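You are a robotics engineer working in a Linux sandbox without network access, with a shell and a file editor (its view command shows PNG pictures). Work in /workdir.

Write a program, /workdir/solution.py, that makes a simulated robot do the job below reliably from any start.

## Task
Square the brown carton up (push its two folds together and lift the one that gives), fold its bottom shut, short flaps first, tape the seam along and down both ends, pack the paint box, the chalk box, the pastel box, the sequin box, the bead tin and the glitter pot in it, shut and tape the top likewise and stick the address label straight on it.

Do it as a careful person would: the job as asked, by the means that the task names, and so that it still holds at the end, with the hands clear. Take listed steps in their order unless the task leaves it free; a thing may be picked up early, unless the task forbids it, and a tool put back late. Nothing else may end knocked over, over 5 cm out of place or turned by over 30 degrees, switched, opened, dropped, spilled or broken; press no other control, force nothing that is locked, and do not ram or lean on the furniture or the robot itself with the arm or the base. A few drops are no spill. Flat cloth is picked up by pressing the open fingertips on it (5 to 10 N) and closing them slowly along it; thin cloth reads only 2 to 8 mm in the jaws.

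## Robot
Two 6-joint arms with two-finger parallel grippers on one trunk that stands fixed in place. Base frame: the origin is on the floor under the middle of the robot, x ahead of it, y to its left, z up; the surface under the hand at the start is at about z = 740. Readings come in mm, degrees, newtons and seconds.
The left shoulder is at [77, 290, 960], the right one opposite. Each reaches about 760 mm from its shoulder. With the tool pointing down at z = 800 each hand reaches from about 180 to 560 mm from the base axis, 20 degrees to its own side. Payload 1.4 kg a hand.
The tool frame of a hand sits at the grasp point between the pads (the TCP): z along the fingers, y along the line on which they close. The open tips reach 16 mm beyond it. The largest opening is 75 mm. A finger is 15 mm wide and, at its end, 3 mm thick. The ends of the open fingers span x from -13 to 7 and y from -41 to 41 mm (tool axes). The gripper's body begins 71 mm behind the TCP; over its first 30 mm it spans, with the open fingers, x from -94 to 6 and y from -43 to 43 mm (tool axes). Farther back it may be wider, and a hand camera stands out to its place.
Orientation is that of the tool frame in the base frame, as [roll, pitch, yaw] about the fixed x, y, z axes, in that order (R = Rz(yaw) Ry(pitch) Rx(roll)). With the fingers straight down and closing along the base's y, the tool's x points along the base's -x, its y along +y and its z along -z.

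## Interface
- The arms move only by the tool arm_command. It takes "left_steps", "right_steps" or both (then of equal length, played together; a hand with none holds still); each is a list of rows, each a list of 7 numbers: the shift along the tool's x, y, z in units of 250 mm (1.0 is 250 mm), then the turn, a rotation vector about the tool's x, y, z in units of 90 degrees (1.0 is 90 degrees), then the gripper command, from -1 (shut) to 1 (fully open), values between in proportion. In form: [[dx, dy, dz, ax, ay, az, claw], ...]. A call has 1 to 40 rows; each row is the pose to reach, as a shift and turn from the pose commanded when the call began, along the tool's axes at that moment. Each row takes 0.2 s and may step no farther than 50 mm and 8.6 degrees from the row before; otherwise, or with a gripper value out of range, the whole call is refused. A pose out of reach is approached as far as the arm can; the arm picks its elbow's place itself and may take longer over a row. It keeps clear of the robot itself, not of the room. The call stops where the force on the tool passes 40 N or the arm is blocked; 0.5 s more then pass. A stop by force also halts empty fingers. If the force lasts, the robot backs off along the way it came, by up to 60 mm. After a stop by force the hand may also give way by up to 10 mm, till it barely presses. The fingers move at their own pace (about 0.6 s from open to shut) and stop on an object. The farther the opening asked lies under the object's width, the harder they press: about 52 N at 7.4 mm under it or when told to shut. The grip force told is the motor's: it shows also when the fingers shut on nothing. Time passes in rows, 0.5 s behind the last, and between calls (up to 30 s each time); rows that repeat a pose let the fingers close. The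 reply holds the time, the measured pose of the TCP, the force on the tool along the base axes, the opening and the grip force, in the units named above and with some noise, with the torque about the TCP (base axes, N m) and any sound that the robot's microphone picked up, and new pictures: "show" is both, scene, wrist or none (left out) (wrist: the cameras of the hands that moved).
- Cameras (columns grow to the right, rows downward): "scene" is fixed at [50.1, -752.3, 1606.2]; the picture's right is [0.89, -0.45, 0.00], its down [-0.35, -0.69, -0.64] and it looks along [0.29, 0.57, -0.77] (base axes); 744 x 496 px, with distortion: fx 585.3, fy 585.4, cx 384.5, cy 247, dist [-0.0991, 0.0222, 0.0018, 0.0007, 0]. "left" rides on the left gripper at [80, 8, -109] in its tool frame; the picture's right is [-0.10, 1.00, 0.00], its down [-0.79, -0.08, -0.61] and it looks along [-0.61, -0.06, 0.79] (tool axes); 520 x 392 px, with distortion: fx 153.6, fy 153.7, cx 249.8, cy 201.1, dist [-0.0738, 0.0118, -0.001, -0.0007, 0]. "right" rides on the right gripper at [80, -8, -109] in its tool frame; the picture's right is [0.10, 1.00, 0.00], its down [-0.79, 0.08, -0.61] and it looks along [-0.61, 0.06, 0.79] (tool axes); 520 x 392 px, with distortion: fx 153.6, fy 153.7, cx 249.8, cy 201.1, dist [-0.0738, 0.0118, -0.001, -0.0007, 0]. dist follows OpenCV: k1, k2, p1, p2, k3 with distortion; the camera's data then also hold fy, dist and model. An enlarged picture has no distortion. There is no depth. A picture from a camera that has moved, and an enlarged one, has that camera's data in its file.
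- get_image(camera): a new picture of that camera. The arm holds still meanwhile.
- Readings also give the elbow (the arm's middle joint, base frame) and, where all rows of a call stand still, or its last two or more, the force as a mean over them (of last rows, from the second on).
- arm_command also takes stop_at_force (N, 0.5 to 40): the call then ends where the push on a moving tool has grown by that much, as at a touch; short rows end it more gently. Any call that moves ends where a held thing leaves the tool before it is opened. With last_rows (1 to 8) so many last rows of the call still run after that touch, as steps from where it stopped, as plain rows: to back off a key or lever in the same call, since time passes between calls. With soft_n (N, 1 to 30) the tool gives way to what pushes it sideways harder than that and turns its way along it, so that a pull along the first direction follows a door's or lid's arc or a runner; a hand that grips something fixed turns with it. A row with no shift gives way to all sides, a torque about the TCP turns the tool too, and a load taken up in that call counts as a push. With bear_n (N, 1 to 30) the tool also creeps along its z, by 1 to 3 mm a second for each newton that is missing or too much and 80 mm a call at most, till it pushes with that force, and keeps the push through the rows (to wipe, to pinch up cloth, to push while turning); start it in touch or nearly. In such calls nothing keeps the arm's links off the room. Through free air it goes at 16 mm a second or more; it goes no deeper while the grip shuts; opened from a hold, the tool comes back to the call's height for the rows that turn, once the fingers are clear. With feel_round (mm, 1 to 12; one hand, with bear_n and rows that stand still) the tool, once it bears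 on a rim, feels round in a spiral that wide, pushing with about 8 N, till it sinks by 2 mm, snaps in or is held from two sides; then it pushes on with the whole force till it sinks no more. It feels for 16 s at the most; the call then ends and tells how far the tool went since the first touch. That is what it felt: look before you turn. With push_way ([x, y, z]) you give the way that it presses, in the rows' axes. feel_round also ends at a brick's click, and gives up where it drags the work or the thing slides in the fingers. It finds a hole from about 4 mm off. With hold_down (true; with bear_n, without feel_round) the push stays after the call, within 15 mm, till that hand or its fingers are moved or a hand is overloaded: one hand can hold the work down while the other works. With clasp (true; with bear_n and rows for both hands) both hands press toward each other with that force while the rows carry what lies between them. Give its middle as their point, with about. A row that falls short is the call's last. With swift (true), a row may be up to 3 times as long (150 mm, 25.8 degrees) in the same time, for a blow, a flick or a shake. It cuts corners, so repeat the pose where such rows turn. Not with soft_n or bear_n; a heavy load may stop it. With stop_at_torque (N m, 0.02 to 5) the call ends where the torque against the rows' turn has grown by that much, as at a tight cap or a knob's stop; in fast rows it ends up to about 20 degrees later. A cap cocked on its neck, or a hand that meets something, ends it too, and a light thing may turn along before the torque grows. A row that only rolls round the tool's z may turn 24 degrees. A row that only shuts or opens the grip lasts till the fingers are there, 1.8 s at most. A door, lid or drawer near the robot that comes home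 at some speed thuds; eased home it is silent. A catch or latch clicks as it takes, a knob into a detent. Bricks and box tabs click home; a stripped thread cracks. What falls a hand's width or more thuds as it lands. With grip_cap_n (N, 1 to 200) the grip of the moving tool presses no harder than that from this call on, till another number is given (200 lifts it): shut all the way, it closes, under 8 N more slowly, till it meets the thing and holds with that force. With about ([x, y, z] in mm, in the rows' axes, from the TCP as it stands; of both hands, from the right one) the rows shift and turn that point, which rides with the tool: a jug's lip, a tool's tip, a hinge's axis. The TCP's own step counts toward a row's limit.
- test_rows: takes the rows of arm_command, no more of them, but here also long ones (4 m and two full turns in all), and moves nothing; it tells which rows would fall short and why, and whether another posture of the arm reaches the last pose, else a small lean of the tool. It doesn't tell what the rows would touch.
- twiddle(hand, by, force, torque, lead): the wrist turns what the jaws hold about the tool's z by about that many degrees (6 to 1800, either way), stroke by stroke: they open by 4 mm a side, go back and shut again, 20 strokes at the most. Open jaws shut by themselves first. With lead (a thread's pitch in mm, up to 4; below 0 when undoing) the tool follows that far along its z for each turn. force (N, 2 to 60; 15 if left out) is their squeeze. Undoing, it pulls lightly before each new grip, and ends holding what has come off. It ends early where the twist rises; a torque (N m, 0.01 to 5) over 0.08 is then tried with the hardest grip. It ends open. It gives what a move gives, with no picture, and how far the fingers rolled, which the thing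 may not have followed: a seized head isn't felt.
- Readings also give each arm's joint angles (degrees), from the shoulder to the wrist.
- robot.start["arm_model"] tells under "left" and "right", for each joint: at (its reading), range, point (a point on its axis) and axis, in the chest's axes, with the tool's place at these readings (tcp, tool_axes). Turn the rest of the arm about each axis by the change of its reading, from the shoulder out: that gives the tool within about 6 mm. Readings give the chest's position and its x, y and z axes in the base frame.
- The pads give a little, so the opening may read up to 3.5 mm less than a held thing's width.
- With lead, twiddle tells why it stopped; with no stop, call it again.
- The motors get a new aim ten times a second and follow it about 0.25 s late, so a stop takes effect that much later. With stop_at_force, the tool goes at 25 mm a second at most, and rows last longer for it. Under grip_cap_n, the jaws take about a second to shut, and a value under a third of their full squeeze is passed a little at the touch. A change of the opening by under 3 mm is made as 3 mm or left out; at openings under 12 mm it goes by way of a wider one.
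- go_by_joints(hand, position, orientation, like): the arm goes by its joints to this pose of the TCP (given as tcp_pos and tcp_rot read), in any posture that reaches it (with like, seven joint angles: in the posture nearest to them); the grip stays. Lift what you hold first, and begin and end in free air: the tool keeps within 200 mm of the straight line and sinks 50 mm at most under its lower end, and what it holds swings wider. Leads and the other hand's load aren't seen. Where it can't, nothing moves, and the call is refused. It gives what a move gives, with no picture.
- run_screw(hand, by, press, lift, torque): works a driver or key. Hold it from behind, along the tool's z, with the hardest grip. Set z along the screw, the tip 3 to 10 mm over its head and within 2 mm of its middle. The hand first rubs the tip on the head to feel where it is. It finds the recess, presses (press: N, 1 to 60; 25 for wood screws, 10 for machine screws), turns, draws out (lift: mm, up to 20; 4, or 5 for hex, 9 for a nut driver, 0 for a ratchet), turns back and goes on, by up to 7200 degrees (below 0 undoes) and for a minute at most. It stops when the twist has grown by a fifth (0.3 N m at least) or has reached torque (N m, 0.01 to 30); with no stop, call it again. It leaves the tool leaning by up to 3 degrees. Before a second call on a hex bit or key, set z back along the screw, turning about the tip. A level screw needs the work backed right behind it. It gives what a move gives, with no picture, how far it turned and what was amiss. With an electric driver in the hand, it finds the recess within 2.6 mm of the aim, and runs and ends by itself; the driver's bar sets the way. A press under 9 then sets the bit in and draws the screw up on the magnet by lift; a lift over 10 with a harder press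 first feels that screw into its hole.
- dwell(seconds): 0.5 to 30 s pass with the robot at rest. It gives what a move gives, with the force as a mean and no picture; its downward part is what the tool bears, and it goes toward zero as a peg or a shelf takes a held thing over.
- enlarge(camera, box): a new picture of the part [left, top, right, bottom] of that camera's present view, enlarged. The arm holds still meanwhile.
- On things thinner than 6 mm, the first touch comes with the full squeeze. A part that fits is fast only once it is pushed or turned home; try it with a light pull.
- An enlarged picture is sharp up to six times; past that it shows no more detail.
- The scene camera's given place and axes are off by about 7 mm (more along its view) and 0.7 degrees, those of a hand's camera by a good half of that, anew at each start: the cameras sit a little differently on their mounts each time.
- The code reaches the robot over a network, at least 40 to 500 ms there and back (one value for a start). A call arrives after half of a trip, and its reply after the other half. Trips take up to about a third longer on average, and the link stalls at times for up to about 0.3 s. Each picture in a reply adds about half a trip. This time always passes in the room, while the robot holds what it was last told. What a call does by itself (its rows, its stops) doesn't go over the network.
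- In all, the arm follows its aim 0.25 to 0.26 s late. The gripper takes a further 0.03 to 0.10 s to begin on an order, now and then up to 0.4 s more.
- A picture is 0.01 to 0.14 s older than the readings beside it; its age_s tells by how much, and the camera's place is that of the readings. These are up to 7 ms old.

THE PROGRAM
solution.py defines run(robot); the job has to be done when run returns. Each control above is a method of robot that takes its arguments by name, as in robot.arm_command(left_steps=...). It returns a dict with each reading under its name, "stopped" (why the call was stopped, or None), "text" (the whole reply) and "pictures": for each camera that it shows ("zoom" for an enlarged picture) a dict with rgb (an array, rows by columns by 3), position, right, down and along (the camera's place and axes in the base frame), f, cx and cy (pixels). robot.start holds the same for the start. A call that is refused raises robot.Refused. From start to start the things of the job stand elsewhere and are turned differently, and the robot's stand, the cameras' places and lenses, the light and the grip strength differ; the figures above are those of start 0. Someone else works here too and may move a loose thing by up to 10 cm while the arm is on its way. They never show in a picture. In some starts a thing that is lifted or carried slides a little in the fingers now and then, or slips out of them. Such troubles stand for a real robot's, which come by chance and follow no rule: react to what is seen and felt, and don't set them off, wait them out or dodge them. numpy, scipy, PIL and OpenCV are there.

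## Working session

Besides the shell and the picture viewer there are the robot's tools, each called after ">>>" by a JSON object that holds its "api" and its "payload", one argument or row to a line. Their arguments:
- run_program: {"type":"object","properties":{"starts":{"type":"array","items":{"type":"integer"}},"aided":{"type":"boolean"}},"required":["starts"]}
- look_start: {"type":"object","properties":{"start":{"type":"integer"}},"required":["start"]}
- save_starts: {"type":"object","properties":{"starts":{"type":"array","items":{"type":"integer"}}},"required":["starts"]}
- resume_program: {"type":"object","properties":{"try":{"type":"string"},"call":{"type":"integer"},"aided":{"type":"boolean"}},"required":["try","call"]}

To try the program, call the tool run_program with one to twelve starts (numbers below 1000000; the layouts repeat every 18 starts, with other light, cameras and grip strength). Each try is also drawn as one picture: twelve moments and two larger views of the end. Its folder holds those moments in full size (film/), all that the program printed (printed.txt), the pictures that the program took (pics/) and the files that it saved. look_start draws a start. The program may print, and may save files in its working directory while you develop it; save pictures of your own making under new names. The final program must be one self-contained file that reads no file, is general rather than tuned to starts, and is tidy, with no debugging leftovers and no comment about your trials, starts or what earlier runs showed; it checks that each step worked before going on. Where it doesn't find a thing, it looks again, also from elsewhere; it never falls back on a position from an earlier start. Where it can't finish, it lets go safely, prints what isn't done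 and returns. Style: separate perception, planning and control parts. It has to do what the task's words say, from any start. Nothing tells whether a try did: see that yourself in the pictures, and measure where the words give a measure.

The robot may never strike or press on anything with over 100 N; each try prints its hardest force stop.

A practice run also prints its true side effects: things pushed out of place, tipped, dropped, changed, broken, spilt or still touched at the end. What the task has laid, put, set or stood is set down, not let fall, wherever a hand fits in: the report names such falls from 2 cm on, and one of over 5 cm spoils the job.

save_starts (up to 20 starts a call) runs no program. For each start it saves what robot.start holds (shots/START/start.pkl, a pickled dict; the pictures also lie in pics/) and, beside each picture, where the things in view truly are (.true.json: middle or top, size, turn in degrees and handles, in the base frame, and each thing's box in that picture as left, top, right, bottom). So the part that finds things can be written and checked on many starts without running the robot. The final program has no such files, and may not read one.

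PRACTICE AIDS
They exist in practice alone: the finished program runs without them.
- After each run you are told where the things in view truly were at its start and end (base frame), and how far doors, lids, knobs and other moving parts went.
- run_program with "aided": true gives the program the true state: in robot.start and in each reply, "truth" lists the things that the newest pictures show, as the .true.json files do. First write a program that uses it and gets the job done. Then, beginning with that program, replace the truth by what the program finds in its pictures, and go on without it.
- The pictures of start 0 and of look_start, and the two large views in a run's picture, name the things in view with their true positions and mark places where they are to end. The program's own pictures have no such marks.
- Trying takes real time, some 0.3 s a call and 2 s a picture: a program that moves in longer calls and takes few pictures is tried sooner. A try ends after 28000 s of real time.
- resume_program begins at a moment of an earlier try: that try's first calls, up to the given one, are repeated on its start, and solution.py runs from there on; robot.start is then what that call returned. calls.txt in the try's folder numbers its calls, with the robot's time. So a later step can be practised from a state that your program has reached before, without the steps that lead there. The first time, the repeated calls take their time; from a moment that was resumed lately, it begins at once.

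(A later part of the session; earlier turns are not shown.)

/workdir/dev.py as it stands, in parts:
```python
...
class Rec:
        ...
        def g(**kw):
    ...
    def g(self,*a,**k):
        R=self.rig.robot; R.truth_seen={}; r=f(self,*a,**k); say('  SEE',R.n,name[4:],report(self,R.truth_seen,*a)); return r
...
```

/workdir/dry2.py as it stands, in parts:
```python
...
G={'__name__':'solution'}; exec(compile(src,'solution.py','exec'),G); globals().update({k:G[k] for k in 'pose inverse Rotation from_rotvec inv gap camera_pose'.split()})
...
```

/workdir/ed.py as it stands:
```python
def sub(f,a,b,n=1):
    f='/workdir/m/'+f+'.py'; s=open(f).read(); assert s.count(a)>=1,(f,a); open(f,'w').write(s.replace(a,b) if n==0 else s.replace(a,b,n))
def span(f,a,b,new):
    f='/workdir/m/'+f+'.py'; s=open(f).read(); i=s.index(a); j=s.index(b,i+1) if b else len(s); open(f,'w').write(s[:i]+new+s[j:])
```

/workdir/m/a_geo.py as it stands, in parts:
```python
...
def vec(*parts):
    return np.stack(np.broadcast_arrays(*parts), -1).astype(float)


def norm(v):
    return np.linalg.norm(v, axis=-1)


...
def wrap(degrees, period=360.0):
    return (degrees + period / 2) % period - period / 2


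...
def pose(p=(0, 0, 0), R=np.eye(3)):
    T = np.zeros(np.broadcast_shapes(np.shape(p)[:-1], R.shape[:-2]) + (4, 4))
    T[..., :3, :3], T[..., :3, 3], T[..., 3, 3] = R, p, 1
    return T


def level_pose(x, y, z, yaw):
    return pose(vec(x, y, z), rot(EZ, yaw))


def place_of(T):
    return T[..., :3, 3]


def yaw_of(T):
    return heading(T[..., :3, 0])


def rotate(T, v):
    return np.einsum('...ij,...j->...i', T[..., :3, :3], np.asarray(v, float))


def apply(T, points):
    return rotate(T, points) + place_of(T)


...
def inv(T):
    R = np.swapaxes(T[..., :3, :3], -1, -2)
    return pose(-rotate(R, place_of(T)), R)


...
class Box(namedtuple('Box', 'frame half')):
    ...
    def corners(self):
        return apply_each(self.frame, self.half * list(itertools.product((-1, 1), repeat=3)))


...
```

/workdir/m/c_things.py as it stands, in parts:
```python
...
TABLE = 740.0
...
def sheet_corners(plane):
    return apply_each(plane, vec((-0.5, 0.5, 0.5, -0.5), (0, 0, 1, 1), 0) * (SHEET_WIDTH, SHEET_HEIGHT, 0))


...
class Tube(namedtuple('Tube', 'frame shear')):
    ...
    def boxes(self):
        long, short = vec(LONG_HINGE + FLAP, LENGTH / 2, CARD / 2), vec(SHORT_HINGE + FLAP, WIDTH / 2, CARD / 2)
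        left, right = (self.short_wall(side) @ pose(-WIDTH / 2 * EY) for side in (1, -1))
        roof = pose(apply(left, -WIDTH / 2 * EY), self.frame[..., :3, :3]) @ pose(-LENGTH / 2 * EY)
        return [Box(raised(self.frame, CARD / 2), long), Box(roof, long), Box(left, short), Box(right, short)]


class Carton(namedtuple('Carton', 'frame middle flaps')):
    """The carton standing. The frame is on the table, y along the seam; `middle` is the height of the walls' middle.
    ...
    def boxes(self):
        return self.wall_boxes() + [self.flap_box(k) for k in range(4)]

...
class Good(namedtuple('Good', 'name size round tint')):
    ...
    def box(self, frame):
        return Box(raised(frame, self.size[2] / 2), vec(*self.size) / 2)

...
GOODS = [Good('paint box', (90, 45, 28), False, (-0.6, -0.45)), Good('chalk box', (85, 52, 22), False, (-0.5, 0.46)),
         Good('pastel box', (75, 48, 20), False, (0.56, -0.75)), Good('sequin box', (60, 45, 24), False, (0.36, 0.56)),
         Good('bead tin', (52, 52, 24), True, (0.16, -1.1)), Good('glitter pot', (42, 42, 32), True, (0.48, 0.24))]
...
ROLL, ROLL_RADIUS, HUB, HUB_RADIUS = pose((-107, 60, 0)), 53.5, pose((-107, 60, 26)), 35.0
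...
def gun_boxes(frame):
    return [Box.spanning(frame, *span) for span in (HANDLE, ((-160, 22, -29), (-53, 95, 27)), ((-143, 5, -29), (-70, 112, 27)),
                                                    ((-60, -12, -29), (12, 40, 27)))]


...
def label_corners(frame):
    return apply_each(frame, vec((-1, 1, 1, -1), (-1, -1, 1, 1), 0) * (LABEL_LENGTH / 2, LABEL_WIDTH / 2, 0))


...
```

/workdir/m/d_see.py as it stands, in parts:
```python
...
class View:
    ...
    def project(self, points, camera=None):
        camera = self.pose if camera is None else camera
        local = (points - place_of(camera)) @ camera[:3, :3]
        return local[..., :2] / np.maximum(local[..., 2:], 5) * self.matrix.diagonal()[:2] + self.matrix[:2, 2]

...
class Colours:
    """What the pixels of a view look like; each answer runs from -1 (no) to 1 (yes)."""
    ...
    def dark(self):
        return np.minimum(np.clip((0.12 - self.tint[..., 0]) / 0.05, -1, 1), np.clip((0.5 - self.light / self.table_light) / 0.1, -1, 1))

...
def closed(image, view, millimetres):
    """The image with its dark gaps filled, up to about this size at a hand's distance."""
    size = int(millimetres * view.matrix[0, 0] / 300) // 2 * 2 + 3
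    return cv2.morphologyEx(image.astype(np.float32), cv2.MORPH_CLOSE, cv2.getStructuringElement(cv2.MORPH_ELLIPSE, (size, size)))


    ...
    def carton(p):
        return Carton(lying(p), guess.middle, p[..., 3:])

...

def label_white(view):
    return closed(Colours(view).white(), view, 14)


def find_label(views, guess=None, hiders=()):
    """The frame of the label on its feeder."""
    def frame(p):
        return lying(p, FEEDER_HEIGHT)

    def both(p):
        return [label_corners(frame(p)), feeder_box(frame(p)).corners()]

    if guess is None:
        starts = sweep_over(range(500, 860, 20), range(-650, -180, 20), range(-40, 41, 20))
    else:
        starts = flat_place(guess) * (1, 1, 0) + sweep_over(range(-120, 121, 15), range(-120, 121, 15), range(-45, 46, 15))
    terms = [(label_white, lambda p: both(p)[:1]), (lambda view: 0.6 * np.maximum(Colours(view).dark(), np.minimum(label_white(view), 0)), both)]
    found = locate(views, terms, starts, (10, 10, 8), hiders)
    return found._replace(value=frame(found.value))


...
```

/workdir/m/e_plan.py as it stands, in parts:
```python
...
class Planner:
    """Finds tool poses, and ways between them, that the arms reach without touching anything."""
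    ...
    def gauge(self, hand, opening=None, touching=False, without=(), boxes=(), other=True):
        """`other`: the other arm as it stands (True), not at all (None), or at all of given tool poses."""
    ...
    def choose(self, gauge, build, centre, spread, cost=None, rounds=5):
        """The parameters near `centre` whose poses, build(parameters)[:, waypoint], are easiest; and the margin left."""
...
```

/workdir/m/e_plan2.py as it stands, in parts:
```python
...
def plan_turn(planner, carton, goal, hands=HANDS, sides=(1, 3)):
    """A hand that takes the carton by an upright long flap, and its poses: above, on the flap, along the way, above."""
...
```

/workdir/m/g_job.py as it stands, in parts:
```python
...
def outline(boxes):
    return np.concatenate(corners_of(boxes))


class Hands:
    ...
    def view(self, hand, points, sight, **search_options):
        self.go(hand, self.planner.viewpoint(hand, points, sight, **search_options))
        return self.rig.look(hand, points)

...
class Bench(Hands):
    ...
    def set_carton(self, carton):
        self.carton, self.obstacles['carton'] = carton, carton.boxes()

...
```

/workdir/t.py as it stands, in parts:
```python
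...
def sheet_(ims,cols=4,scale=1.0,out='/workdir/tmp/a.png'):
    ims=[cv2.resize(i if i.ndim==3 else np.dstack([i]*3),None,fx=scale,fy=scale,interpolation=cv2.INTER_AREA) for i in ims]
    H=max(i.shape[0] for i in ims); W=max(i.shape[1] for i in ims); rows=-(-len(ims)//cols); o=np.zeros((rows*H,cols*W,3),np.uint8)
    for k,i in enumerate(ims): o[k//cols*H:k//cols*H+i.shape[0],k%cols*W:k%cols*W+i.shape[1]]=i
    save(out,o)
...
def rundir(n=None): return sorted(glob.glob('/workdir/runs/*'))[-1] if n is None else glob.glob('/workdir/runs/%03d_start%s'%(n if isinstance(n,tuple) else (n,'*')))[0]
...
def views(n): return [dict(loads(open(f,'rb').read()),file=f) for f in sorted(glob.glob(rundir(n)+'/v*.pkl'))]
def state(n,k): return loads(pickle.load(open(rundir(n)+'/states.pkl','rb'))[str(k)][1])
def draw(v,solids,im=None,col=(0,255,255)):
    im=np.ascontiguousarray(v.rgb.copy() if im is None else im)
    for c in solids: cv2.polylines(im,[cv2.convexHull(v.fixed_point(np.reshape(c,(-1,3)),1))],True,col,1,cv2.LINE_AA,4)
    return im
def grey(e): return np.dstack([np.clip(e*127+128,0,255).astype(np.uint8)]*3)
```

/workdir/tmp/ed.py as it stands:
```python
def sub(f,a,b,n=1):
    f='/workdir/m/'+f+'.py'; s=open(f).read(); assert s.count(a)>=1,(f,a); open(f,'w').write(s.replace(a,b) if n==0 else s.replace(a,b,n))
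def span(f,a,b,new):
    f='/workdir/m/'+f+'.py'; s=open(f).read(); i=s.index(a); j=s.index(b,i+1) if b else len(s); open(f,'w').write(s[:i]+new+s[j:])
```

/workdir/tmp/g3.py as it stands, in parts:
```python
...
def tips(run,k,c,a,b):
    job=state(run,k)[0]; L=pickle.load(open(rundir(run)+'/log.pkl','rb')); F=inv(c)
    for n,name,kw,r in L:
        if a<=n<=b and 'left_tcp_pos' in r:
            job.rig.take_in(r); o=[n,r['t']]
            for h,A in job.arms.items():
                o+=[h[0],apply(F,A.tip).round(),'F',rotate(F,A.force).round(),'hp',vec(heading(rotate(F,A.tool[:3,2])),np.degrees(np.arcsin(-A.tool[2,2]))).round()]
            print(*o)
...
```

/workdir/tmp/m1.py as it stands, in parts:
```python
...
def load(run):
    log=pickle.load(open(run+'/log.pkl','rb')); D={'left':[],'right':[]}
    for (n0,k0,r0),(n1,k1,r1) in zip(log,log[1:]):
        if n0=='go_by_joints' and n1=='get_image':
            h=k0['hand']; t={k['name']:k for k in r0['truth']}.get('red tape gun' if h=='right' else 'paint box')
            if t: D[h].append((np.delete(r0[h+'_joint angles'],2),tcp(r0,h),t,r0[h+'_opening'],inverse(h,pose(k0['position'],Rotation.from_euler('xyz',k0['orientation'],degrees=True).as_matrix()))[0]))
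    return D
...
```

View /workdir/tmp/a.png

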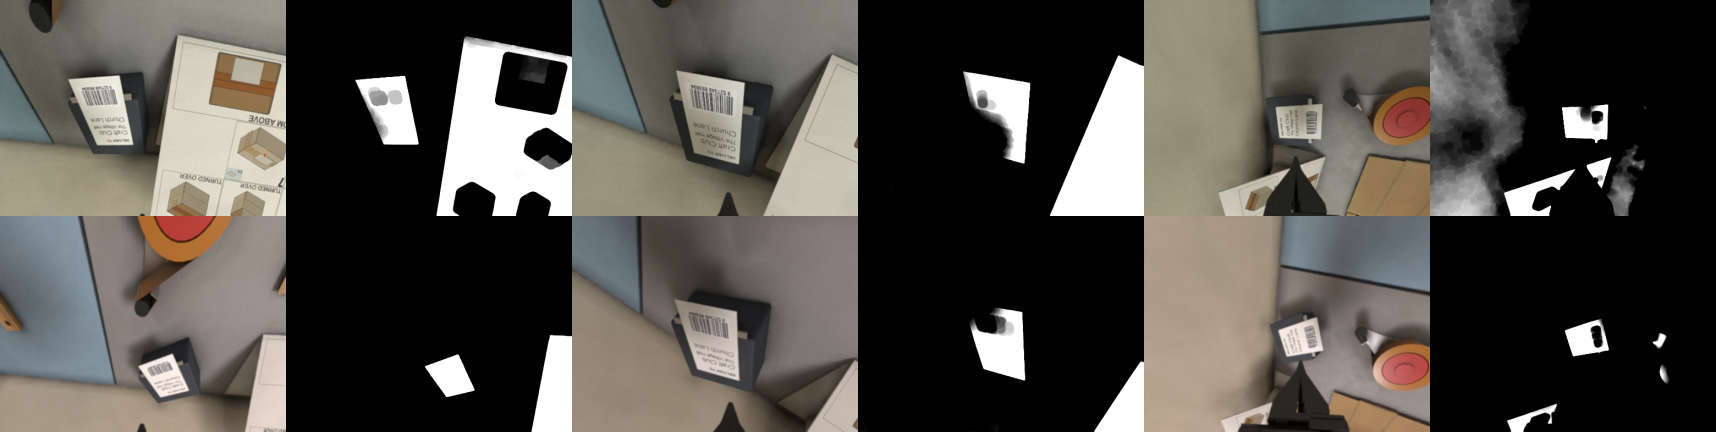

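```bash
cd /workdir; sed -n 1,62p m/e_plan2.py; sed -n '/^class Planner/,/def viewpoint/p' m/e_plan.py; cat tmp/g3.py
```

```text
def blend(knots, marks, places):
    """Knots (stack, knot, value), given at `marks`, interpolated at `places`."""
    return np.einsum('kw,nkc->nwc', [np.interp(places, marks, one) for one in np.eye(len(marks))], knots)


def clearance(points, boxes):
    """The least distance from the points of each shape in a stack to any of the boxes."""
    return np.min([box.distance(points).min(-1) for box in boxes], 0)


# ------------------------------------------------------------------------------------------- squaring the carton up
LIFT_SHEARS, STOP_UNTIL = vec(14, 24, 34, 44), 104.0  # through which shears the right fold is lifted; up to which the left one is held


def plan_stop(planner, tube, lean):
    """The left tips over the table next to the left fold, on it, and out of the leaning tube's way."""
    points = vec(0, LENGTH / 2 + 4, 0) + vec(0, (25, 0, 40), (70, 0, 50))
    gauge = planner.gauge('left', 0, touching=True, other=None)
    return planner.solve(gauge, lambda p: tube.frame @ tip_at(points, leaning(p[:, None])), (12, -lean, 0), (14, 6, 14), 'hold the left fold')[1]


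def plan_lift(planner, tube):
    """The right tips over the table, on it, at the right fold, and then lifting that along its arc."""
    points = np.vstack([vec(0, -LENGTH / 2 - WIDTH + vec(-30, -14, 0), (60, 0, 0)),
                        vec(0, -LENGTH / 2 - WIDTH * cos(LIFT_SHEARS), WIDTH * sin(LIFT_SHEARS))])
    gauge = planner.gauge('right', 0, touching=True, other=None)
    return planner.solve(gauge, lambda p: tube.frame @ tip_at(points, leaning(p[:, None])), (5, 32, 0), (14, 4, 8), 'lift the right fold')[1]


def plan_shear(planner, tube, shears):
    """The right tips coming up to the right wall, then pushing it through these angles."""
    shears = np.r_[shears[0], shears[0], shears]
    points = apply(Tube(tube.frame, shears).short_wall(-1), (0, 18 - WIDTH, -4))
    points[:2] += rotate(tube.frame, ((0, -60, 50), (0, -35, 0)))
    nominal = vec(8, np.interp(shears, (50, 90, 130, 170), (65, 55, 35, 10)), 0)

    def build(p):
        return tip_at(points, tube.frame[:3, :3] @ leaning(nominal + blend(p.reshape(-1, 2, 3), (40, 140), shears)))

    gauge = planner.gauge('right', 0, touching=True, without=['carton'], other=None)
    return planner.solve(gauge, build, np.zeros(6), (14, 6, 14, 14, 6, 14), 'push the right wall')[1]


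# ------------------------------------------------------------------------------------- carrying between both hands
def plan_clasp(planner, hand, frames, rolls, half, spin, carton_at):
    """One hand's poses for carrying the carton between the fingertips, with a way in before and a way out behind.

    `frames` are level, midway between the tips and with y through them; the tips turn about that line by `rolls`.
    They keep their grip only while the fingers are nearly level.
    """
    s, ends = SIDE[hand], np.r_[0, 0, np.arange(len(frames)), -1, -1]
    frames, rolls = frames[ends], np.asarray(rolls, float)[ends]
    away = np.zeros((len(ends), 3))
    away[[0, 1, -2, -1]] = ((0, 50 * s, 60), (0, 25 * s, 0), (0, 25 * s, 0), (0, 50 * s, 60))
    places = np.clip(np.arange(len(ends)) - 2, 0, len(ends) - 5) / (len(ends) - 5)

    def build(p):
        ahead = sin(blend(p[:, 1:, None], np.linspace(0, 1, 4), places)[..., 0])
        fingers = unit(vec(ahead, -s * np.sqrt(1 - ahead ** 2), -0.235))
        swing = np.cross(-s * EY, fingers)
        swing = from_rotvec((unit(swing) * np.degrees(np.arcsin(norm(swing)))[..., None]).reshape(-1, 3)).reshape(*ahead.shape, 3, 3)
        return frames @ tip_at(s * half * EY + away, swing @ aim(-s * EY, rotate(rot(EY, p[:, :1] + rolls), -EX)))
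class Planner:
    """Finds tool poses, and ways between them, that the arms reach without touching anything."""
    ROOM = 4.0  # degrees to be left to the joints' ends

    def __init__(self, arms):
        self.arms, self.obstacles = arms, {}

    def gauge(self, hand, opening=None, touching=False, without=(), boxes=(), other=True):
        """`other`: the other arm as it stands (True), not at all (None), or at all of given tool poses."""
        arm, second = self.arms[hand], self.arms[OTHER[hand]]
        if other is not None:
            poses = second.goal[None] if other is True else other
            centres, radii = arm_balls(second.hand, inverse(second.hand, poses)[0], second.balls())
            other = centres.reshape(-1, 3), np.tile(radii, len(poses))
        boxes = list(boxes) + [box for name, some in self.obstacles.items() if name not in without for box in some]
        return Gauge(hand, arm.balls(opening, loaded=not touching), boxes, other, touching)

    def choose(self, gauge, build, centre, spread, cost=None, rounds=5):
        """The parameters near `centre` whose poses, build(parameters)[:, waypoint], are easiest; and the margin left."""
        centre, spread = np.asarray(centre, float), np.asarray(spread, float)

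        def margins(tried):
            poses = build(tried)
            q, room = inverse(gauge.hand, poses)
            return room.min(-1) - self.ROOM, gauge(q).min(-1), poses

        def merit(tried):
            room, free, poses = margins(tried)
            ease = sum(4 * np.minimum(m, 0) + 6 * np.tanh(np.maximum(m, 0) / 8) for m in (room, free))
            return ease - (((tried - centre) / spread) ** 2).sum(-1) - (cost(poses) if cost else 0)

        best, _ = search(merit, centre, spread, rounds)
        return best, min(float(m[0]) for m in margins(best[None])[:2])

    def solve(self, gauge, build, centre, spread, what, cost=None, least=-3.0):
        """The easiest parameters and their poses; raises Trouble if even they leave too little room."""
        for widen in (1, 2):
            best, margin = self.choose(gauge, build, centre, widen * np.asarray(spread, float), cost, 3 + widen * len(centre) // 2)
            if margin >= least:
                return best, build(best[None])[0]
        raise Trouble(f'the {gauge.hand} arm has no room to {what}')

    def viewpoint(self, hand, points, sight, spread=(20, 10, 40, 50), gauge=None):
from t import *
def tips(run,k,c,a,b):
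    job=state(run,k)[0]; L=pickle.load(open(rundir(run)+'/log.pkl','rb')); F=inv(c)
    for n,name,kw,r in L:
        if a<=n<=b and 'left_tcp_pos' in r:
            job.rig.take_in(r); o=[n,r['t']]
            for h,A in job.arms.items():
                o+=[h[0],apply(F,A.tip).round(),'F',rotate(F,A.force).round(),'hp',vec(heading(rotate(F,A.tool[:3,2])),np.degrees(np.arcsin(-A.tool[2,2]))).round()]
            print(*o)
if __name__=='__main__':
    tips(65,15,level_pose(406,-47.5,TABLE+53.25+51.5,24.2),600,613)
    print(); tips(59,5,level_pose(398,-52,TABLE+136.5+51.5,45),174,188)
```

```bash
cd /workdir; ./py - <<'E'
from t import *
exec(open('tmp/g3.py').read().split('if __name')[0])
tips((66,2),2,level_pose(383,-4.4,TABLE,-16.5),63,76)
print(); tips((66,2),2,level_pose(420,104.7,TABLE,-16.2),83,90)
E
grep -l "2 square" runs/05*/dev.txt | tail -3
```

```text
63 153.3 l [ -6. 129.  -4.] F [-0.  1. 19.] hp [-71.  60.] r [  -0. -306.   -2.] F [-0. -1.  1.] hp [85. 58.]
64 155.8 l [ -6. 129.  -4.] F [-0.  2. 19.] hp [-71.  60.] r [  -3. -283.    3.] F [ 1. -3. -1.] hp [87. 55.]
65 158.5 l [ -6. 129.  -4.] F [-0.  2. 19.] hp [-71.  60.] r [  -1. -280.   38.] F [ 0. -8. -1.] hp [85. 57.]
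66 161.2 l [ -6. 125.  -3.] F [-1. 12. 19.] hp [-71.  60.] r [  -1. -274.   43.] F [ -0. -18.   4.] hp [86. 56.]
67 163.5 l [ -6. 127.  -4.] F [-0.  6. 19.] hp [-71.  60.] r [  -2. -267.   66.] F [  1. -13.   1.] hp [86. 57.]
68 165.8 l [ -6. 128.  -4.] F [-2.  3. 20.] hp [-71.  60.] r [  -2. -257.   88.] F [-1. -6.  0.] hp [86. 58.]
69 168.1 l [ -6. 129.  -4.] F [ 1.  2. 19.] hp [-70.  60.] r [  -2. -242.  110.] F [ 1. -5. -0.] hp [85. 59.]
70 171.0 l [ -3. 133.  -0.] F [-2.  1.  3.] hp [-71.  46.] r [   1. -201.  141.] F [-0. -4.  6.] hp [87. 26.]
71 175.1 l [ -3. 134.  -0.] F [-0.  2.  2.] hp [-71.  46.] r [  1. -80. 167.] F [-3. -5.  4.] hp [85. 39.]
72 177.0 l [ -3. 167.  46.] F [-0. -0. -2.] hp [-72.  45.] r [  1. -79. 166.] F [-2. -2.  4.] hp [85. 39.]
73 180.5 l [-200.  351.  318.] F [-1. -0. -1.] hp [31. 70.] r [  2. -80. 164.] F [ 0. -1.  2.] hp [84. 39.]
74 188.8 l [-199.  351.  318.] F [ 0. -0. -1.] hp [31. 70.] r [ -0. -13. 108.] F [-1. -3.  0.] hp [78. 59.]
75 192.5 l [-199.  351.  318.] F [-1.  1.  0.] hp [31. 70.] r [   1. -107.  153.] F [ 4.  2. -0.] hp [85. 38.]
76 194.8 l [-199.  351.  318.] F [-0. -0. -1.] hp [31. 70.] r [  -0. -177.  190.] F [ 1.  1. -3.] hp [85. 38.]

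83 218.0 l [ -3. 127.   1.] F [-2.  1.  4.] hp [-59.  47.] r [  -1. -288.   76.] F [-1. -0.  2.] hp [87. 25.]
84 223.7 l [ -3. 127.   1.] F [-0.  1.  3.] hp [-59.  47.] r [ -1. -91. 148.] F [-2. -3. -0.] hp [83. 42.]
85 225.6 l [ -2. 163.  46.] F [-1. -1. -2.] hp [-60.  46.] r [ -1. -91. 148.] F [-1. -3. -0.] hp [83. 42.]
86 228.9 l [-202.  237.  318.] F [-1. -1. -3.] hp [31. 70.] r [ -1. -91. 149.] F [-1. -2.  1.] hp [83. 42.]
87 237.8 l [-202.  237.  318.] F [ 0. -0. -1.] hp [30. 70.] r [  0. -15. 106.] F [-1. -3.  0.] hp [77. 60.]
88 240.1 l [-202.  237.  318.] F [ 0. -0. -0.] hp [30. 70.] r [  0. -15. 106.] F [-1. -3.  0.] hp [77. 60.]
89 243.9 l [-202.  237.  318.] F [ 0. -1. -1.] hp [30. 70.] r [  -1. -128.  147.] F [ 2.  2. -1.] hp [85. 36.]
90 246.2 l [-202.  237.  318.] F [-0.  1. -0.] hp [30. 70.] r [   1. -195.  193.] F [ 1.  1. -0.] hp [84. 35.]
runs/051_start4/dev.txt
runs/053_start4/dev.txt
runs/054_start4/dev.txt
```

```bash
cd /workdir; ./py - <<'E'
from t import *
L=pickle.load(open('tmp/layouts.pkl','rb')); print(L.keys() if hasattr(L,'keys') else len(L))
for s in (L if hasattr(L,'keys') else range(len(L))):
    l=L[s]; c=l.get('brown carton'); g=l.get('red tape gun')
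    if not c or not g: print(s,'-'); continue
    F=level_pose(*c['centre'][:2],TABLE,c['yaw']+90); G=level_pose(*g['centre'][:2],TABLE+29,g['yaw'])@pose((141.5,-50.5,0))
    pts=apply(inv(F),outline(gun_boxes(G))); near=pts[np.abs(pts[:,0])<110]
    gs=[apply(inv(F),g_.box(level_pose(*l[g_.name]['centre'][:2],TABLE,l[g_.name]['yaw'])).corners()) for g_ in GOODS if g_.name in l]
    gy=min([p[np.abs(p[:,0])<137][:,1].min() for p in gs if (np.abs(p[:,0])<137).any()] or [999])
    print(s,c['centre'][:2],c['yaw']+90,'gun gap to fold %.0f'%(-290-near[:,1].max() if len(near) else 999),'goods gap %.0f'%(gy-120), 'roll at',apply(inv(F),place_of(G@ROLL))[:2].round())
E
cat id; sed -n 1,200p ideal.py | head -50
```

```text
dict_keys([0, 1, 2, 3, 4, 5, 6, 7, 8, 9, 10, 11, 12, 13, 14, 15, 16, 17])
0 [262.0, -102.0] 1.0 gun gap to fold 58 goods gap 65 roll at [ 113. -391.]
1 [397.0, -84.0] -5.0 gun gap to fold -10 goods gap 15 roll at [  54. -343.]
2 [382.0, -3.0] -17.0 gun gap to fold 147 goods gap 21 roll at [ 209. -357.]
3 [392.0, 69.0] 8.0 gun gap to fold 96 goods gap 26 roll at [  14. -438.]
4 [441.0, -61.0] -20.0 gun gap to fold 51 goods gap 59 roll at [ 164. -355.]
5 [363.0, 83.0] 13.0 gun gap to fold 38 goods gap 37 roll at [ -19. -387.]
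6 [317.0, 112.0] 15.0 gun gap to fold 50 goods gap 52 roll at [  16. -396.]
7 [470.0, -42.0] 3.0 gun gap to fold -2 goods gap 42 roll at [  58. -344.]
8 [483.0, 58.0] 11.0 gun gap to fold 34 goods gap 46 roll at [ -32. -381.]
9 -
10 -
11 -
12 -
13 -
14 -
15 -
16 -
17 -
#!/bin/bash
# ./id layoutsA layoutsB [until]
cd /workdir; timeout 560 ./py ideal.py $1 $3 > tmp/i1.txt 2>&1 & timeout 560 ./py ideal.py $2 $3 > tmp/i2.txt 2>&1; wait; cut -c1-220 tmp/i1.txt tmp/i2.txt
# offline: the whole job in an ideal world, to see whether everything can be planned
exec(open("/workdir/t.py").read())
import traceback
src=open('/workdir/dry2.py').read()
L=pickle.load(open('/workdir/tmp/layouts.pkl','rb'))
_d=lambda *a:None
def say(*a):
    if a[0] in ("   stage",) or a[0]=="   pick" and a[1]<0: print(STEP,*a)
class Fake:
    n=0; fresh={}
    class Refused(Exception): pass
    def __init__(s,n):
        s.start=pickle.load(open(f'/workdir/shots/{n}/start.pkl','rb')); s.T={}; s.o={'left':75,'right':75}; s.m={}; s.calls=s.pics=s.rows=0; s.width=None
        for h in s.o: s.T[h]=pose(s.start[h+'_tcp_pos'],Rotation.from_euler('xyz',s.start[h+'_tcp_rot'],degrees=True).as_matrix()); s.m[h]=inv(s.T[h])@camera_pose(s.start['pictures'][h])
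    def r(s):
        d=dict(stopped=None,text='t: 0',t=0); s.calls+=1
        for h,T in s.T.items():
            a=s.job.arms[h]; T=s.real.get(h,T) if hasattr(s,'real') else T
            d.update({h+'_tcp_pos':T[:3,3],h+'_tcp_rot':Rotation.from_matrix(T[:3,:3]).as_euler('xyz',degrees=True),h+'_wrist_force':[0,0,0],h+'_opening':s.o[h]})
        return d
    def arm_command(s,**k):
        for h in s.T:
            if h+'_steps' in k:
                w=np.array(k[h+'_steps']); P=pose(w[:,:3]*250,from_rotvec(w[:,3:6]*90)); d,a=gap(np.concatenate([pose()[None],P[:-1]]),P); s.rows+=len(w)
                if d.max()>50 or a.max()>8.6 or len(w)>40: print('ROW TOO LONG',d.max(),a.max(),len(w),STEP)
                s.T[h]=s.T[h]@P[-1]; s.o[h]=max(37.5*(w[-1,6]+1),s.width(h))
        return s.r()
    def go_by_joints(s,hand,position,orientation,**k): return s.r()
    def __getattr__(s,n):
        if n=='real': raise AttributeError
        return lambda **k:s.r()
def world(n):
    global find_label_over_carton,find_tube,find_carton,find_gun,find_label,find_good,find_grip,STEP
    t=L[n]; R=Fake(n); job=R.job=Job(R); F=lambda v:Found(v,1,1); P=lambda k,z,d=0:level_pose(*t[k]['centre'][:2],z,t[k]['yaw']+d)
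    tube=Tube(P('brown carton',TABLE,90),2); gun=P('red tape gun',TABLE+GUN_LYING)@pose((141.5,-50.5,0))
    find_tube=lambda v,g=None,h=():F(g or tube); find_carton=lambda v,g,h=():F(g); find_gun=lambda v,g=None,h=():F(gun if g is None else g)
    find_label=lambda v,g=None,h=():F(P('address label',815,90)); find_good=lambda v,good,guess=None,reach=0,hiders=():F(P(good.name,TABLE) if guess is None else guess)
    find_label_over_carton=lambda v,g,d:F(g)
    find_grip=lambda v,tool,g:g
    def look(hand,points): R.pics+=1
    job.rig.look=look
    def width(h):
        a=job.arms[h]; p=place_of(a.goal); c=[0]
        if a.load.weight and R.o[h]>0: return R.o[h] if a.asked_opening==0 else 0
        if h=='right' and job.gun is not None and norm(apply(inv(job.gun),p)-(-192,32.5,0))<15: c.append(21)
        c+=[g.size[1 if g.round or abs(f[:3,1]@a.goal[:3,1])>0.7 else 0]-1 for g,f in job.goods.items() if h=='left' and job.obstacles[g.name] and norm(p-place_of(f))<45]
        if job.carton is not None and any(job.carton.flap_box(k).distance(p[None])[0]<2 for k in(1,3)): c.append(3)
        if job.label is not None and hasattr(job,'pinch'): c.append(0.3)
        return max(c)
    R.width=width
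```

```bash
cd /workdir; sed -n '/^def plan_station/,/^def plan_seam_hold/p' m/e_plan2.py; sed -n '/^def plan_gun_grasp/,/^def taping_pose/p' m/e_plan2.py; RUN=066_start2 W=200 ./L "== 4" | head -14 | cut -c1-190
```

```text
def plan_station(planner, sheet):
    """Where the carton is to stand while it is worked on."""
    places = vec(min(sheet[0, 3] - 148, 425), np.arange(-120, -39, 10), TABLE + 10)
    goods = [box for good in GOODS for box in planner.obstacles[good.name]]
    free = np.minimum(clearance(places[:, None], goods), 185) + 0.5 * np.minimum(clearance(places[:, None], planner.obstacles['gun']), 300)
    return places[np.argmax(free - 0.1 * np.abs(places[:, 1] + 100)), :2]


def packing_place(station, sheet):
    """The station, or a place nearer to the robot, where the left hand reaches upright into the carton."""
    x, y, _ = shoulder('left')
    return vec(np.clip(x + np.sqrt(485 ** 2 - (y - station[1]) ** 2), sheet[0, 3] - 330, station[0]), station[1])


def plan_staging(planner, good):
    """A free place near the left arm for a good that lies too far away to be taken upright."""
    places = np.array([(x, y, TABLE + 10) for x in range(330, 520, 20) for y in range(130, 400, 20)], float)
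    free = clearance(places[:, None], [box for name, some in planner.obstacles.items() if name != good.name for box in some])
    place = places[np.argmax(np.minimum(free, 110) - 0.1 * norm(places[:, :2] - (430, 270)))]
    return level_pose(*place[:2], TABLE, 0)


def plan_gun_grasp(planner, gun, grip):
    """The easiest grip near this one for the lying gun, and the margin that it leaves."""
    def build(p):
        return raised(gun @ gun_grip(grip + p * (0, 0, 1, 0))[:, None], vec(70, 0))

    best, margin = planner.choose(planner.gauge('right', 50, touching=True, without=['gun'], other=None), build, (0,), (1.5,), rounds=2)
    return grip + best * vec(0, 0, 1, 0), margin


def plan_gun_place(planner, gun, keep_clear):
    """A place near this one where the lying gun can be taken with either grip."""
    gauge = planner.gauge('right', 50, touching=True, without=['gun', 'carton'], other=None)
    boxes = keep_clear + [box for name, some in planner.obstacles.items() if name not in ('gun', 'carton') for box in some]
    handle, balls = pose((TAPING_GRIP[0], 32.5, 0)), GUN_BALLS[:, :3]
    rightmost = apply_each(gun, balls)[:, 1].min()

    def frames(p):
        return lying(p, GUN_LYING) @ inv(handle)

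    def build(p):
        return raised(frames(p)[:, None] @ gun_grip([TAPING_GRIP, TURNING_GRIP] * 2), vec(0, 0, 70, 70))

    def cost(poses):
        points = apply_each(poses[:, 0] @ inv(gun_grip(TAPING_GRIP)), balls)
        free = np.min([(box.distance(points) - GUN_BALLS[:, 3]).min(-1) for box in boxes], 0)
        return np.maximum(25 - free, 0) + 0.5 * np.maximum(rightmost - 70 - points[..., 1].min(-1), 0)

    here = flat_place(gun @ handle)
    return frames(planner.solve(gauge, build, here + (0, 0, 25), (40, 40, 30), 'turn the tape gun', cost, 0)[0])


# ---------------------------------------------------------------------------------------------------- the goods
# The goods go in two piles, to either side of the seam and clear of the short flaps' swing.
PILES = {1: ('paint box', 'sequin box', 'bead tin'), -1: ('chalk box', 'pastel box', 'glitter pot')}
Pick = namedtuple('Pick', 'here there grip width margin')  # the tool at both ends and in the good's frame; the width it holds


def packed_pose(carton, good, tilt=0.0):
    """Where a good belongs in the carton; tilted inward about its lower edge, it leaves the hand room at the wall."""
    side, names = next((side, names) for side, names in PILES.items() if good.name in names)
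    below = names[:names.index(good.name)]
    height = 2 * CARD + sum(other.size[2] for other in GOODS if other.name in below)
    edge = pose(side * good.size[1] / 2 * EY)
    return carton.frame @ level_pose(side * (37 - len(below)), 0, height, 90) @ turned(edge, EX, -side * tilt) @ inv(edge)


def good_load(good, pick):
    length, width, height = good.size
    centres = vec(np.linspace(-1, 1, 3) * (length - width + 20) / 2, 0, height / 2)
    return Load(np.column_stack([apply_each(inv(pick.grip), centres), np.full(3, width / 2 + 2)]), np.zeros(3), 0.6, pick.width)


def plan_pick(planner, good, frame, destination, freely=False):
    """How the left hand takes a good to its destination. With `freely` it may lean far, and the good may land turned.

    A box may be taken either way round and a round good from any side; the fingers lean only along the faces that they hold.
    """
    length, width, height = good.size
    options = []
    for here, there in itertools.product(range(0, 360, 90 if good.round or (freely and length < 65) else 180), (0, 180)):
        across = length if here % 180 else width
        slide = 0 if good.round or here % 180 else (length - 45) / 3

        def grips(p, here=here, slide=slide):
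            turn = level_pose(0, 0, 0, here + good.round * p[..., 2])
            return turn, pose(vec(np.clip(p[..., 0], -slide, slide), 0, FINGERTIP[2] + 0.3 * height), leaning(vec(p[..., 1], 0, 0)))

        def build(p, there=there, grips=grips):
            turn, grip = grips(p)
            ends = np.stack([frame @ turn @ grip, turned(destination, EZ, there + p[:, 3]) @ grip], 1)
            return raised(ends[:, [0, 0, 1, 1]], vec(0, 70, 0, 60 if freely else 35))

        gauge = planner.gauge('left', across + 8, touching=True, without=[good.name, 'packed'], other=None)
        best, margin = planner.choose(gauge, build, np.zeros(4), (8, 30, 30, 50) if freely else (8, 6, 30, 2), rounds=5)
        options.append(Pick(*build(best[None])[0, [0, 2]], np.matmul(*grips(best)), across, margin))
    return max(options, key=lambda pick: min(pick.margin, 6) - 5 * norm(pick.here[:2, 2]))


def plan_way_in(planner, pick, carton):
    """Poses from over the upright flaps down to just over the good's place; high up, the hand has to lean outward."""
    heights = np.linspace(TABLE + carton.middle + ON_FLAPS + 22 - (pick.there @ inv(pick.grip))[2, 3], 30, 7)
    outward = unit(place_of(pick.there)[:2] - shoulder('left')[:2])

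    def build(p):
        knots = np.concatenate([np.zeros((len(p), 1, 4)), p.reshape(-1, 2, 4)], 1)
        k = blend(knots, heights[[-1, 3, 0]], heights)
        return pose(place_of(pick.there) + vec(k[..., 0], k[..., 1], heights), rot(EY, -k[..., 2]) @ rot(EX, k[..., 3]) @ pick.there[:3, :3])

    centre = np.r_[0, 0, 6 * outward, 0, 0, 18 * outward]
    return planner.solve(planner.gauge('left', pick.width + 7, other=None), build, centre, (10, 10, 6, 6, 20, 20, 12, 12), 'reach into the carton', least=-10)[1]


# ---------------------------------------------------------------------------------------------------- the label
LABEL_FROM_SEAM, LABELLING_YAW, LABEL_PINCH = 41.0, -25.0, -53.0
LAYING = vec((-43, -43, -46, -51), (95, 45, 30, 15), (5, 5, 10, 24))  # the tool's x, z and pitch as the label comes down


def label_tool(label, x, z, pitch, roll):
    """The right tool lying on its side, in line with the label."""
    return label @ pose(vec(x, 0, z), tool_axes(vec(0, pitch, roll)))


def label_load(roll):
    centres = vec((-20, 15, 15, 45, 45), (0, 20, -20, 20, -20), (0, -10, -10, -28, -28))
    return Load(np.column_stack([apply_each(inv(label_tool(pose(), LABEL_PINCH, 0, 0, roll)), centres), np.full(5, 22)]), np.zeros(3), 0.01, 0.0)


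def labelling_place(station, label):
    """Where the carton leaves the right hand room at the feeder."""
    return level_pose(station[0], max(station[1], label[1, 3] + 300, -60), TABLE, LABELLING_YAW)


def label_place(carton):
    """Where the label belongs: along the seam, on the far flap."""
    return carton.frame @ level_pose(LABEL_FROM_SEAM, 0, carton.top, 90)


def plan_label_pinch(planner, label, place):
    """The right hand's roll, and its poses: before the label's free end, at it, and with the label lifted off."""
    options = []
    for roll in (90, -90):
        def build(p, roll=roll):
            pitch = np.clip(p, 3, 35)
            back = vec(50, 0, 0)
            return label_tool(label, LABEL_PINCH - back * cos(pitch), back * sin(pitch) + vec(0, 0, 70), pitch, roll)

        gauge = planner.gauge('right', 30, touching=True, without=['feeder'], other=None)
        best, margin = planner.choose(gauge, build, (8,), (12,), rounds=3)
        room = inverse('right', label_tool(place, *LAYING.T, roll))[1].min() - planner.ROOM
        options.append((min(margin, room, 6) - 0.1 * best[0], roll, build(best[None])[0]))
    merit, roll, poses = max(options, key=lambda option: option[0])
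    if merit < -9:
        raise Trouble('the right arm has no room to take the label')
    return roll, poses


# ------------------------------------------------------------------------------------------------- places to work at
def plan_station(planner, sheet):
    """Where the carton is to stand while it is worked on."""
    places = vec(min(sheet[0, 3] - 148, 425), np.arange(-120, -39, 10), TABLE + 10)
    goods = [box for good in GOODS for box in planner.obstacles[good.name]]
    free = np.minimum(clearance(places[:, None], goods), 185) + 0.5 * np.minimum(clearance(places[:, None], planner.obstacles['gun']), 300)
    return places[np.argmax(free - 0.1 * np.abs(places[:, 1] + 100)), :2]


def packing_place(station, sheet):
    """The station, or a place nearer to the robot, where the left hand reaches upright into the carton."""
    x, y, _ = shoulder('left')
    return vec(np.clip(x + np.sqrt(485 ** 2 - (y - station[1]) ** 2), sheet[0, 3] - 330, station[0]), station[1])


def plan_staging(planner, good):
    """A free place near the left arm for a good that lies too far away to be taken upright."""
    places = np.array([(x, y, TABLE + 10) for x in range(330, 520, 20) for y in range(130, 400, 20)], float)
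    free = clearance(places[:, None], [box for name, some in planner.obstacles.items() if name != good.name for box in some])
    place = places[np.argmax(np.minimum(free, 110) - 0.1 * norm(places[:, :2] - (430, 270)))]
    return level_pose(*place[:2], TABLE, 0)


runs/066_start2
== 4 fold the short bottom flaps call 134 t 402 real 331
 SEE 138 carton [423.8 -46.9 -6.7] [0 0 0 16] | front [334.0, -48.0, 876.0] yaw -97.0 tilt 90 mid [421 -49 876] yaw -7.1 bb:0 fb:0 lb:1 lw:96 rb:-0
 SEE 161 carton [422.7 -46.7 -6.2] [93 0 90 0] | front [334.0, -40.0, 876.0] yaw -97.0 tilt 90 mid [421 -47 876] yaw -6.6 bb:-2 fb:-1 lb:92 lw:92 rb:92
== 5 fold the long bottom flaps call 161 t 474 real 387
 SEE 167 carton [422.5 -46.7 -6.5] [93 0 89 0] | front [334.0, -40.0, 876.0] yaw -97.0 tilt 90 mid [421 -47 876] yaw -6.6 bb:-2 fb:-1 lb:92 lt:1 lw:92 rb:92
 SEE 171 carton [423.6 -45.3 -5.8] [96 0 90 0] | front [334.0, -40.0, 876.0] yaw -97.0 tilt 90 mid [421 -47 876] yaw -6.6 bb:-2 fb:-1 lb:92 lw:92 rb:92
 SEE 184 carton [431.5 -55.4 45.7] [97 0 91 0] | front [369.0, -117.0, 876.0] yaw -44.0 tilt 90 mid [431 -56.5 876 ] yaw 46.2 bb:-1 fb:-0 lb:92 lt:1 lw:88 rb:92
 TROUBLE 188 the fingers missed the flap 3 ['attempt:1909', 'fold_long_flaps:2114', 'pinch_flap:2043']
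 SEE 198 carton [438.6 -54.2 44.5] [97 0 92 0] | front [375.0, -112.0, 876.0] yaw -45.0 tilt 90 mid [438.5 -52.5 876 ] yaw 44.7 bb:-1 fb:-1 lb:91 lt:1 lw:88 rb:92
 SEE 202 carton [437.9 -54.6 44.8] [101 0 94 0] | front [375.0, -112.0, 876.0] yaw -45.0 tilt 90 mid [438.5 -52.5 876 ] yaw 44.7 bb:-1 fb:-1 lb:91 lw:88 rb:92
 TROUBLE 206 the fingers missed the flap 3 ['attempt:1909', 'fold_long_flaps:2114', 'pinch_flap:2043']
 SEE 216 carton [440.8 -52.7 44.4] [99 0 93 0] | front [377.0, -110.0, 876.0] yaw -45.0 tilt 90 mid [440.5 -50.5 876 ] yaw 44.7 bb:-1 fb:-1 lb:91 lt:1 lw:88 rb:92
 SEE 220 carton [440.4 -50.1 45.3] [95 0 93 0] | front [377.0, -110.0, 876.0] yaw -45.0 tilt 90 mid [440.5 -50.5 876 ] yaw 44.7 bb:-1 fb:-1 lb:91 lw:88 rb:92
```

```bash
cd /workdir; ./py - <<'E'
from t import *
for run,rng in (((66,2),range(172,190)),(64,range(360,380))):
  L=pickle.load(open(rundir(run)+'/log.pkl','rb'))
  for n,name,kw,r in L:
    if n in rng and 'left_opening' in r and (0.0<min(r['left_opening'],r['right_opening'])<6 or n in(187,188,186)): print(n,r['left_opening'],r['right_opening'],r['left_grasp_force'],r['right_grasp_force'])
  o=np.array([(r['left_opening'],r['right_opening']) for n,name,kw,r in L if 'left_opening' in r]); print(np.unique(o[o<4].round(1),return_counts=True))
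E
sed -n '/    def grip/,/^$/p' m/f_control.py; sed -n '/^def plan_turn/,/^$/p' m/e_plan2.py; sed -n '/^def plan_turn/,/^def /p' m/e_plan2.py | tail -n +4 | grep -v '^$' | head -20
```

```text
186 0.0 43.6 44.4 0.1
187 0.0 0.0 44.3 44.0
188 0.0 44.3 44.0 0.0
(array([0. , 2.5]), array([340,   6]))
(array([0. , 2.6]), array([190,   2]))
    def grip(self, hand, opening, **options):
        """Sets the fingers and tells the opening that they come to."""
        arm = self.arms[hand]
        self.move({hand: Path(arm.goal[None], arm.wrench[None])}, hold=3, opening=opening, **options)
        return arm.opening

def plan_turn(planner, carton, goal, hands=HANDS, sides=(1, 3)):
    """A hand that takes the carton by an upright long flap, and its poses: above, on the flap, along the way, above."""
    frames = between(carton.frame, goal, np.r_[0, np.linspace(0, 1, 7), 1])
    above, options = vec(60, *np.zeros(7), 60), []
    for hand, k, way in itertools.product(hands, sides, (0, 180)):
        flap = frames @ inv(carton.frame) @ carton.flap(k)

    above, options = vec(60, *np.zeros(7), 60), []
    for hand, k, way in itertools.product(hands, sides, (0, 180)):
        flap = frames @ inv(carton.frame) @ carton.flap(k)
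        def build(p, flap=flap, way=way):
            return raised(flap @ pose(vec(p[:, :1], 0, FLAP - 10), leaning(vec(p[:, 1:], 0, way))), above)
        best, margin = planner.choose(planner.gauge(hand, 40, without=['carton'], other=None), build, (0, 0), (40, 20))
        options.append((min(margin, 12) - 0.05 * norm(best), hand, build(best[None])[0]))
    merit, hand, poses = max(options, key=lambda option: option[0])
    if merit < -5:
        raise Trouble('neither arm has room to turn the carton')
    return hand, poses
def plan_seam_hold(planner, carton, first):
```

```bash
cd /workdir; ./py - <<'E'
from t import *
exec(open('tmp/g3.py').read().split('if __name')[0])
tips((66,2),5,level_pose(431.5,-55.4,TABLE+136.5+51.5,45.7),185,189)
print();tips((66,2),5,level_pose(423.6,-45.3,TABLE+136.5+51.5,-5.8),172,176)
E
grep -n "^18[5-8]" runs/066_start2/calls.txt | cut -c1-200
```

```text
185 533.0 l [  6. 158. 168.] F [-1. -1.  1.] hp [-87.  59.] r [-86. -73. 123.] F [-0. -1. -1.] hp [-90.  49.]
186 535.1 l [  6. 158. 168.] F [-1. -1.  1.] hp [-87.  59.] r [-81. -74.  84.] F [ 1.  1. 10.] hp [-87.  48.]
187 537.0 l [  6. 158. 168.] F [-0. -1.  1.] hp [-87.  59.] r [-81. -74.  84.] F [1. 0. 9.] hp [-86.  48.]
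188 538.9 l [  6. 158. 168.] F [-0. -1.  1.] hp [-87.  59.] r [-81. -74.  86.] F [0. 1. 8.] hp [-86.  48.]
189 541.4 l [ 20. 205. 215.] F [-0. -0. -1.] hp [-86.  59.] r [-81. -74.  86.] F [-0.  0.  9.] hp [-86.  48.]

172 499.5 l [-108.  109.  173.] F [-1. -0.  0.] hp [-49.  56.] r [ -97. -356.  131.] F [3. 1. 3.] hp [-9. 70.]
173 503.2 l [-84.  19. 124.] F [-2.  2. -2.] hp [-89.  52.] r [ -97. -356.  131.] F [2. 1. 1.] hp [-9. 70.]
174 505.3 l [-84.  19.  60.] F [-0. -1. -0.] hp [-90.  52.] r [ -97. -356.  131.] F [2. 0. 1.] hp [-9. 70.]
175 507.1 l [-86.  19.  60.] F [0. 0. 0.] hp [-90.  52.] r [ -97. -356.  131.] F [1. 0. 1.] hp [-9. 70.]
176 512.0 l [-64. -62.  62.] F [-3.  4.  0.] hp [-38.  52.] r [ -97. -356.  131.] F [ 1. -0.  1.] hp [-9. 70.]
185:185 533.0 s arm_command
186:186 535.1 s arm_command
187:187 537.0 s arm_command
188:188 538.9 s arm_command
```

```bash
cd /workdir; ./py - <<'E'
from ed import *
sub('e_plan2',"""        best, margin = planner.choose(planner.gauge(hand, 40, without=['carton'], other=None), build, (0, 0), (40, 20))""",
"""        gauge = planner.gauge(hand, 40, touching=True, without=['carton'], boxes=carton._replace(frame=frames).boxes(), other=None)
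        best, margin = planner.choose(gauge, build, (0, 0), (40, 20))""")
E
sed -n '/^class Gauge/,/^class Planner/p' m/e_plan.py | grep -v '^$' | head -30; ./py - <<'E'
from t import *
job=state((66,2),5)[0]
for yaw,mid in ((45.7,136.5),(35,53.25)):
  c=Carton(level_pose(431.5,-55.4,TABLE,yaw),mid,vec(92,0,92,0)); job.set_carton(c)
  old=Planner.choose
  def ch(s,*a,**k):
      r=old(s,*a,**k); print('   ',r); return r
  Planner.choose=ch
  h,P=plan_turn(job.planner,c,c.frame,['right'],[1]); Planner.choose=old
  print(apply(inv(c.frame),place_of(P[1])),rotate(inv(c.frame),P[1][:3,2])*10,rotate(inv(c.frame),P[1][:3,0])*10)
E
```

```text
class Gauge:
    """Measures how far an arm stays from the things, from the robot and from the other arm, less an allowance."""
    def __init__(self, hand, carried, boxes, other, touching):
        self.hand, self.carried, self.boxes, self.other = hand, carried, boxes, other
        self.first = TIP_BALLS if touching else 0
    def __call__(self, q):
        centres, radii = arm_balls(self.hand, q, self.carried)
        near = centres[..., self.first:, :]
        padded = radii[self.first:] + np.minimum(0.04 * norm(near - centres[..., :1, :]), 12)
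        low, high = near.reshape(-1, 3).min(0), near.reshape(-1, 3).max(0)
        free = near[..., 2] - TABLE
        for box in self.boxes:
            corners = box.corners().reshape(-1, 3)
            if np.all(corners.min(0) < high + 80) and np.all(corners.max(0) > low - 80):
                free = np.minimum(free, box.distance(near))
        for box in TRUNK_BOXES:
            free[..., :-UPPER_ARM_BALLS] = np.minimum(free[..., :-UPPER_ARM_BALLS], box.distance(near[..., :-UPPER_ARM_BALLS, :]) - 12)
        free = (free - padded).min(-1)
        n = len(self.carried)
        own = self.apart((centres[..., :n, :], radii[:n]), (centres[..., n + 2:, :], radii[n + 2:]))
        free = np.minimum(free, own - 8)
        return free if self.other is None else np.minimum(free, self.from_other(q))
    def from_other(self, q):
        return self.apart(arm_balls(self.hand, q, self.carried), self.other) - 20
    @staticmethod
    def apart(some, others):
        (a, ra), (b, rb) = some, others
        squares = (a * a).sum(-1)[..., :, None] + (b * b).sum(-1)[..., None, :] - 2 * a @ np.swapaxes(b, -1, -2)
        return (np.sqrt(np.maximum(squares, 0)) - ra[:, None] - rb).min((-1, -2))
class Planner:
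    (array([-72.4, -27.6]), 0.08422860747106142)
    (array([-85.2, -36. ]), 0.05194516335512844)
[-85.  -72.4 263. ] [-0.  -4.6 -8.9] [-0.  -8.9  4.6]
    (array([-7.1, -3.5]), 5.4475758520128466)
    (array([ 1.3, -2.7]), 4.954563067302843)
[-85.   -7.1 179.8] [ -0.   -0.6 -10. ] [ -0.  -10.    0.6]
```

```bash
cd /workdir; ./py - <<'E'
from ed import *
span('d_see','def label_white(view)','def find_label(views','''def label_paper(view):
    """Marks what is pale and about the brightest near by, whatever is printed on it; a shadow on it does little harm."""
    colours = Colours(view)
    light = closed(colours.light, view, 16)
    brightest = cv2.dilate(light, np.ones((int(view.matrix[0, 0] / 12) + 3,) * 2))
    margins = [(light / brightest - 0.78) / 0.06, (light / colours.table_light - 1.05) / 0.1, closed((0.3 - norm(colours.tint)) / 0.05, view, 16)]
    return np.clip(np.minimum.reduce(margins), -1, 1)


''')
sub('d_see',"""    terms = [(label_white, lambda p: both(p)[:1]), (lambda view: 0.6 * np.maximum(Colours(view).dark(), np.minimum(label_white(view), 0)), both)]
""","""    terms = [(label_paper, lambda p: both(p)[:1]),
             (lambda view: 0.6 * np.maximum(Colours(view).dark(), np.minimum(label_paper(view), 0)), both)]
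""")
E
cat > tmp/g7.py <<'E'
from t import *
ims=[]
for r in ((66,0),(66,1),(66,2),(66,3),(49,4),(49,5)):
    V=[v for v in views(r) if v['tag']=='1' and v['view'].hand=='right'][3:7]; job=state(r,1)[0]; o=[]
    for v in V:
        k=v['truth'].get('address label'); w=v['view']
        if not k or norm(w.project(vec(*k['centre']))-(260,196))>220: continue
        f=find_label([w],None,[sheet_corners(job.sheet)]); o.append('%s %.2f'%(np.r_[place_of(f.value)[:2]-k['centre'][:2],wrap(yaw_of(f.value)-k['yaw']-90,180)].round(),f.agreement))
        if len(ims)<12 and r[1] in (0,3): ims+=[draw(w,[label_corners(f.value)]),grey(label_paper(w))]
    print(r,*o)
sheet_(ims,6,0.5)
E
./py tmp/g7.py
```

```text
(66, 0) [-0.  1.  1.] 0.83 [-0.  2.  2.] 0.68 [ 187. -170.  -12.] 1.00 [  1. 130. -48.] 0.88
(66, 1) [2. 7. 2.] 0.85 [2. 4. 1.] 0.84
(66, 2) [-4. -2. -0.] 0.84 [-137.   83.   62.] 0.66
(66, 3) [-9.  3. -2.] 0.82 [-5.  5. -1.] 0.69 [-0. -0.  0.] 0.67 [-7.  8. -3.] 0.10Traceback (most recent call last):
  File "/workdir/tmp/g7.py", line 4, in <module>
    V=[v for v in views(r) if v['tag']=='1' and v['view'].hand=='right'][3:7]; job=state(r,1)[0]; o=[]
                                                                                   ~~~~~^^^^^
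  File "/workdir/t.py", line 20, in state
    def state(n,k): return loads(pickle.load(open(rundir(n)+'/states.pkl','rb'))[str(k)][1])
                           ~~~~~^^^^^^^^^^^^^^^^^^^^^^^^^^^^^^^^^^^^^^^^^^^^^^^^^^^^^^^^^^^^
  File "/workdir/t.py", line 18, in loads
    return U(io.BytesIO(b)).load()
           ~~~~~~~~~~~~~~~~~~~~~^^
TypeError: Load.__new__() missing 1 required positional argument: 'width'
```

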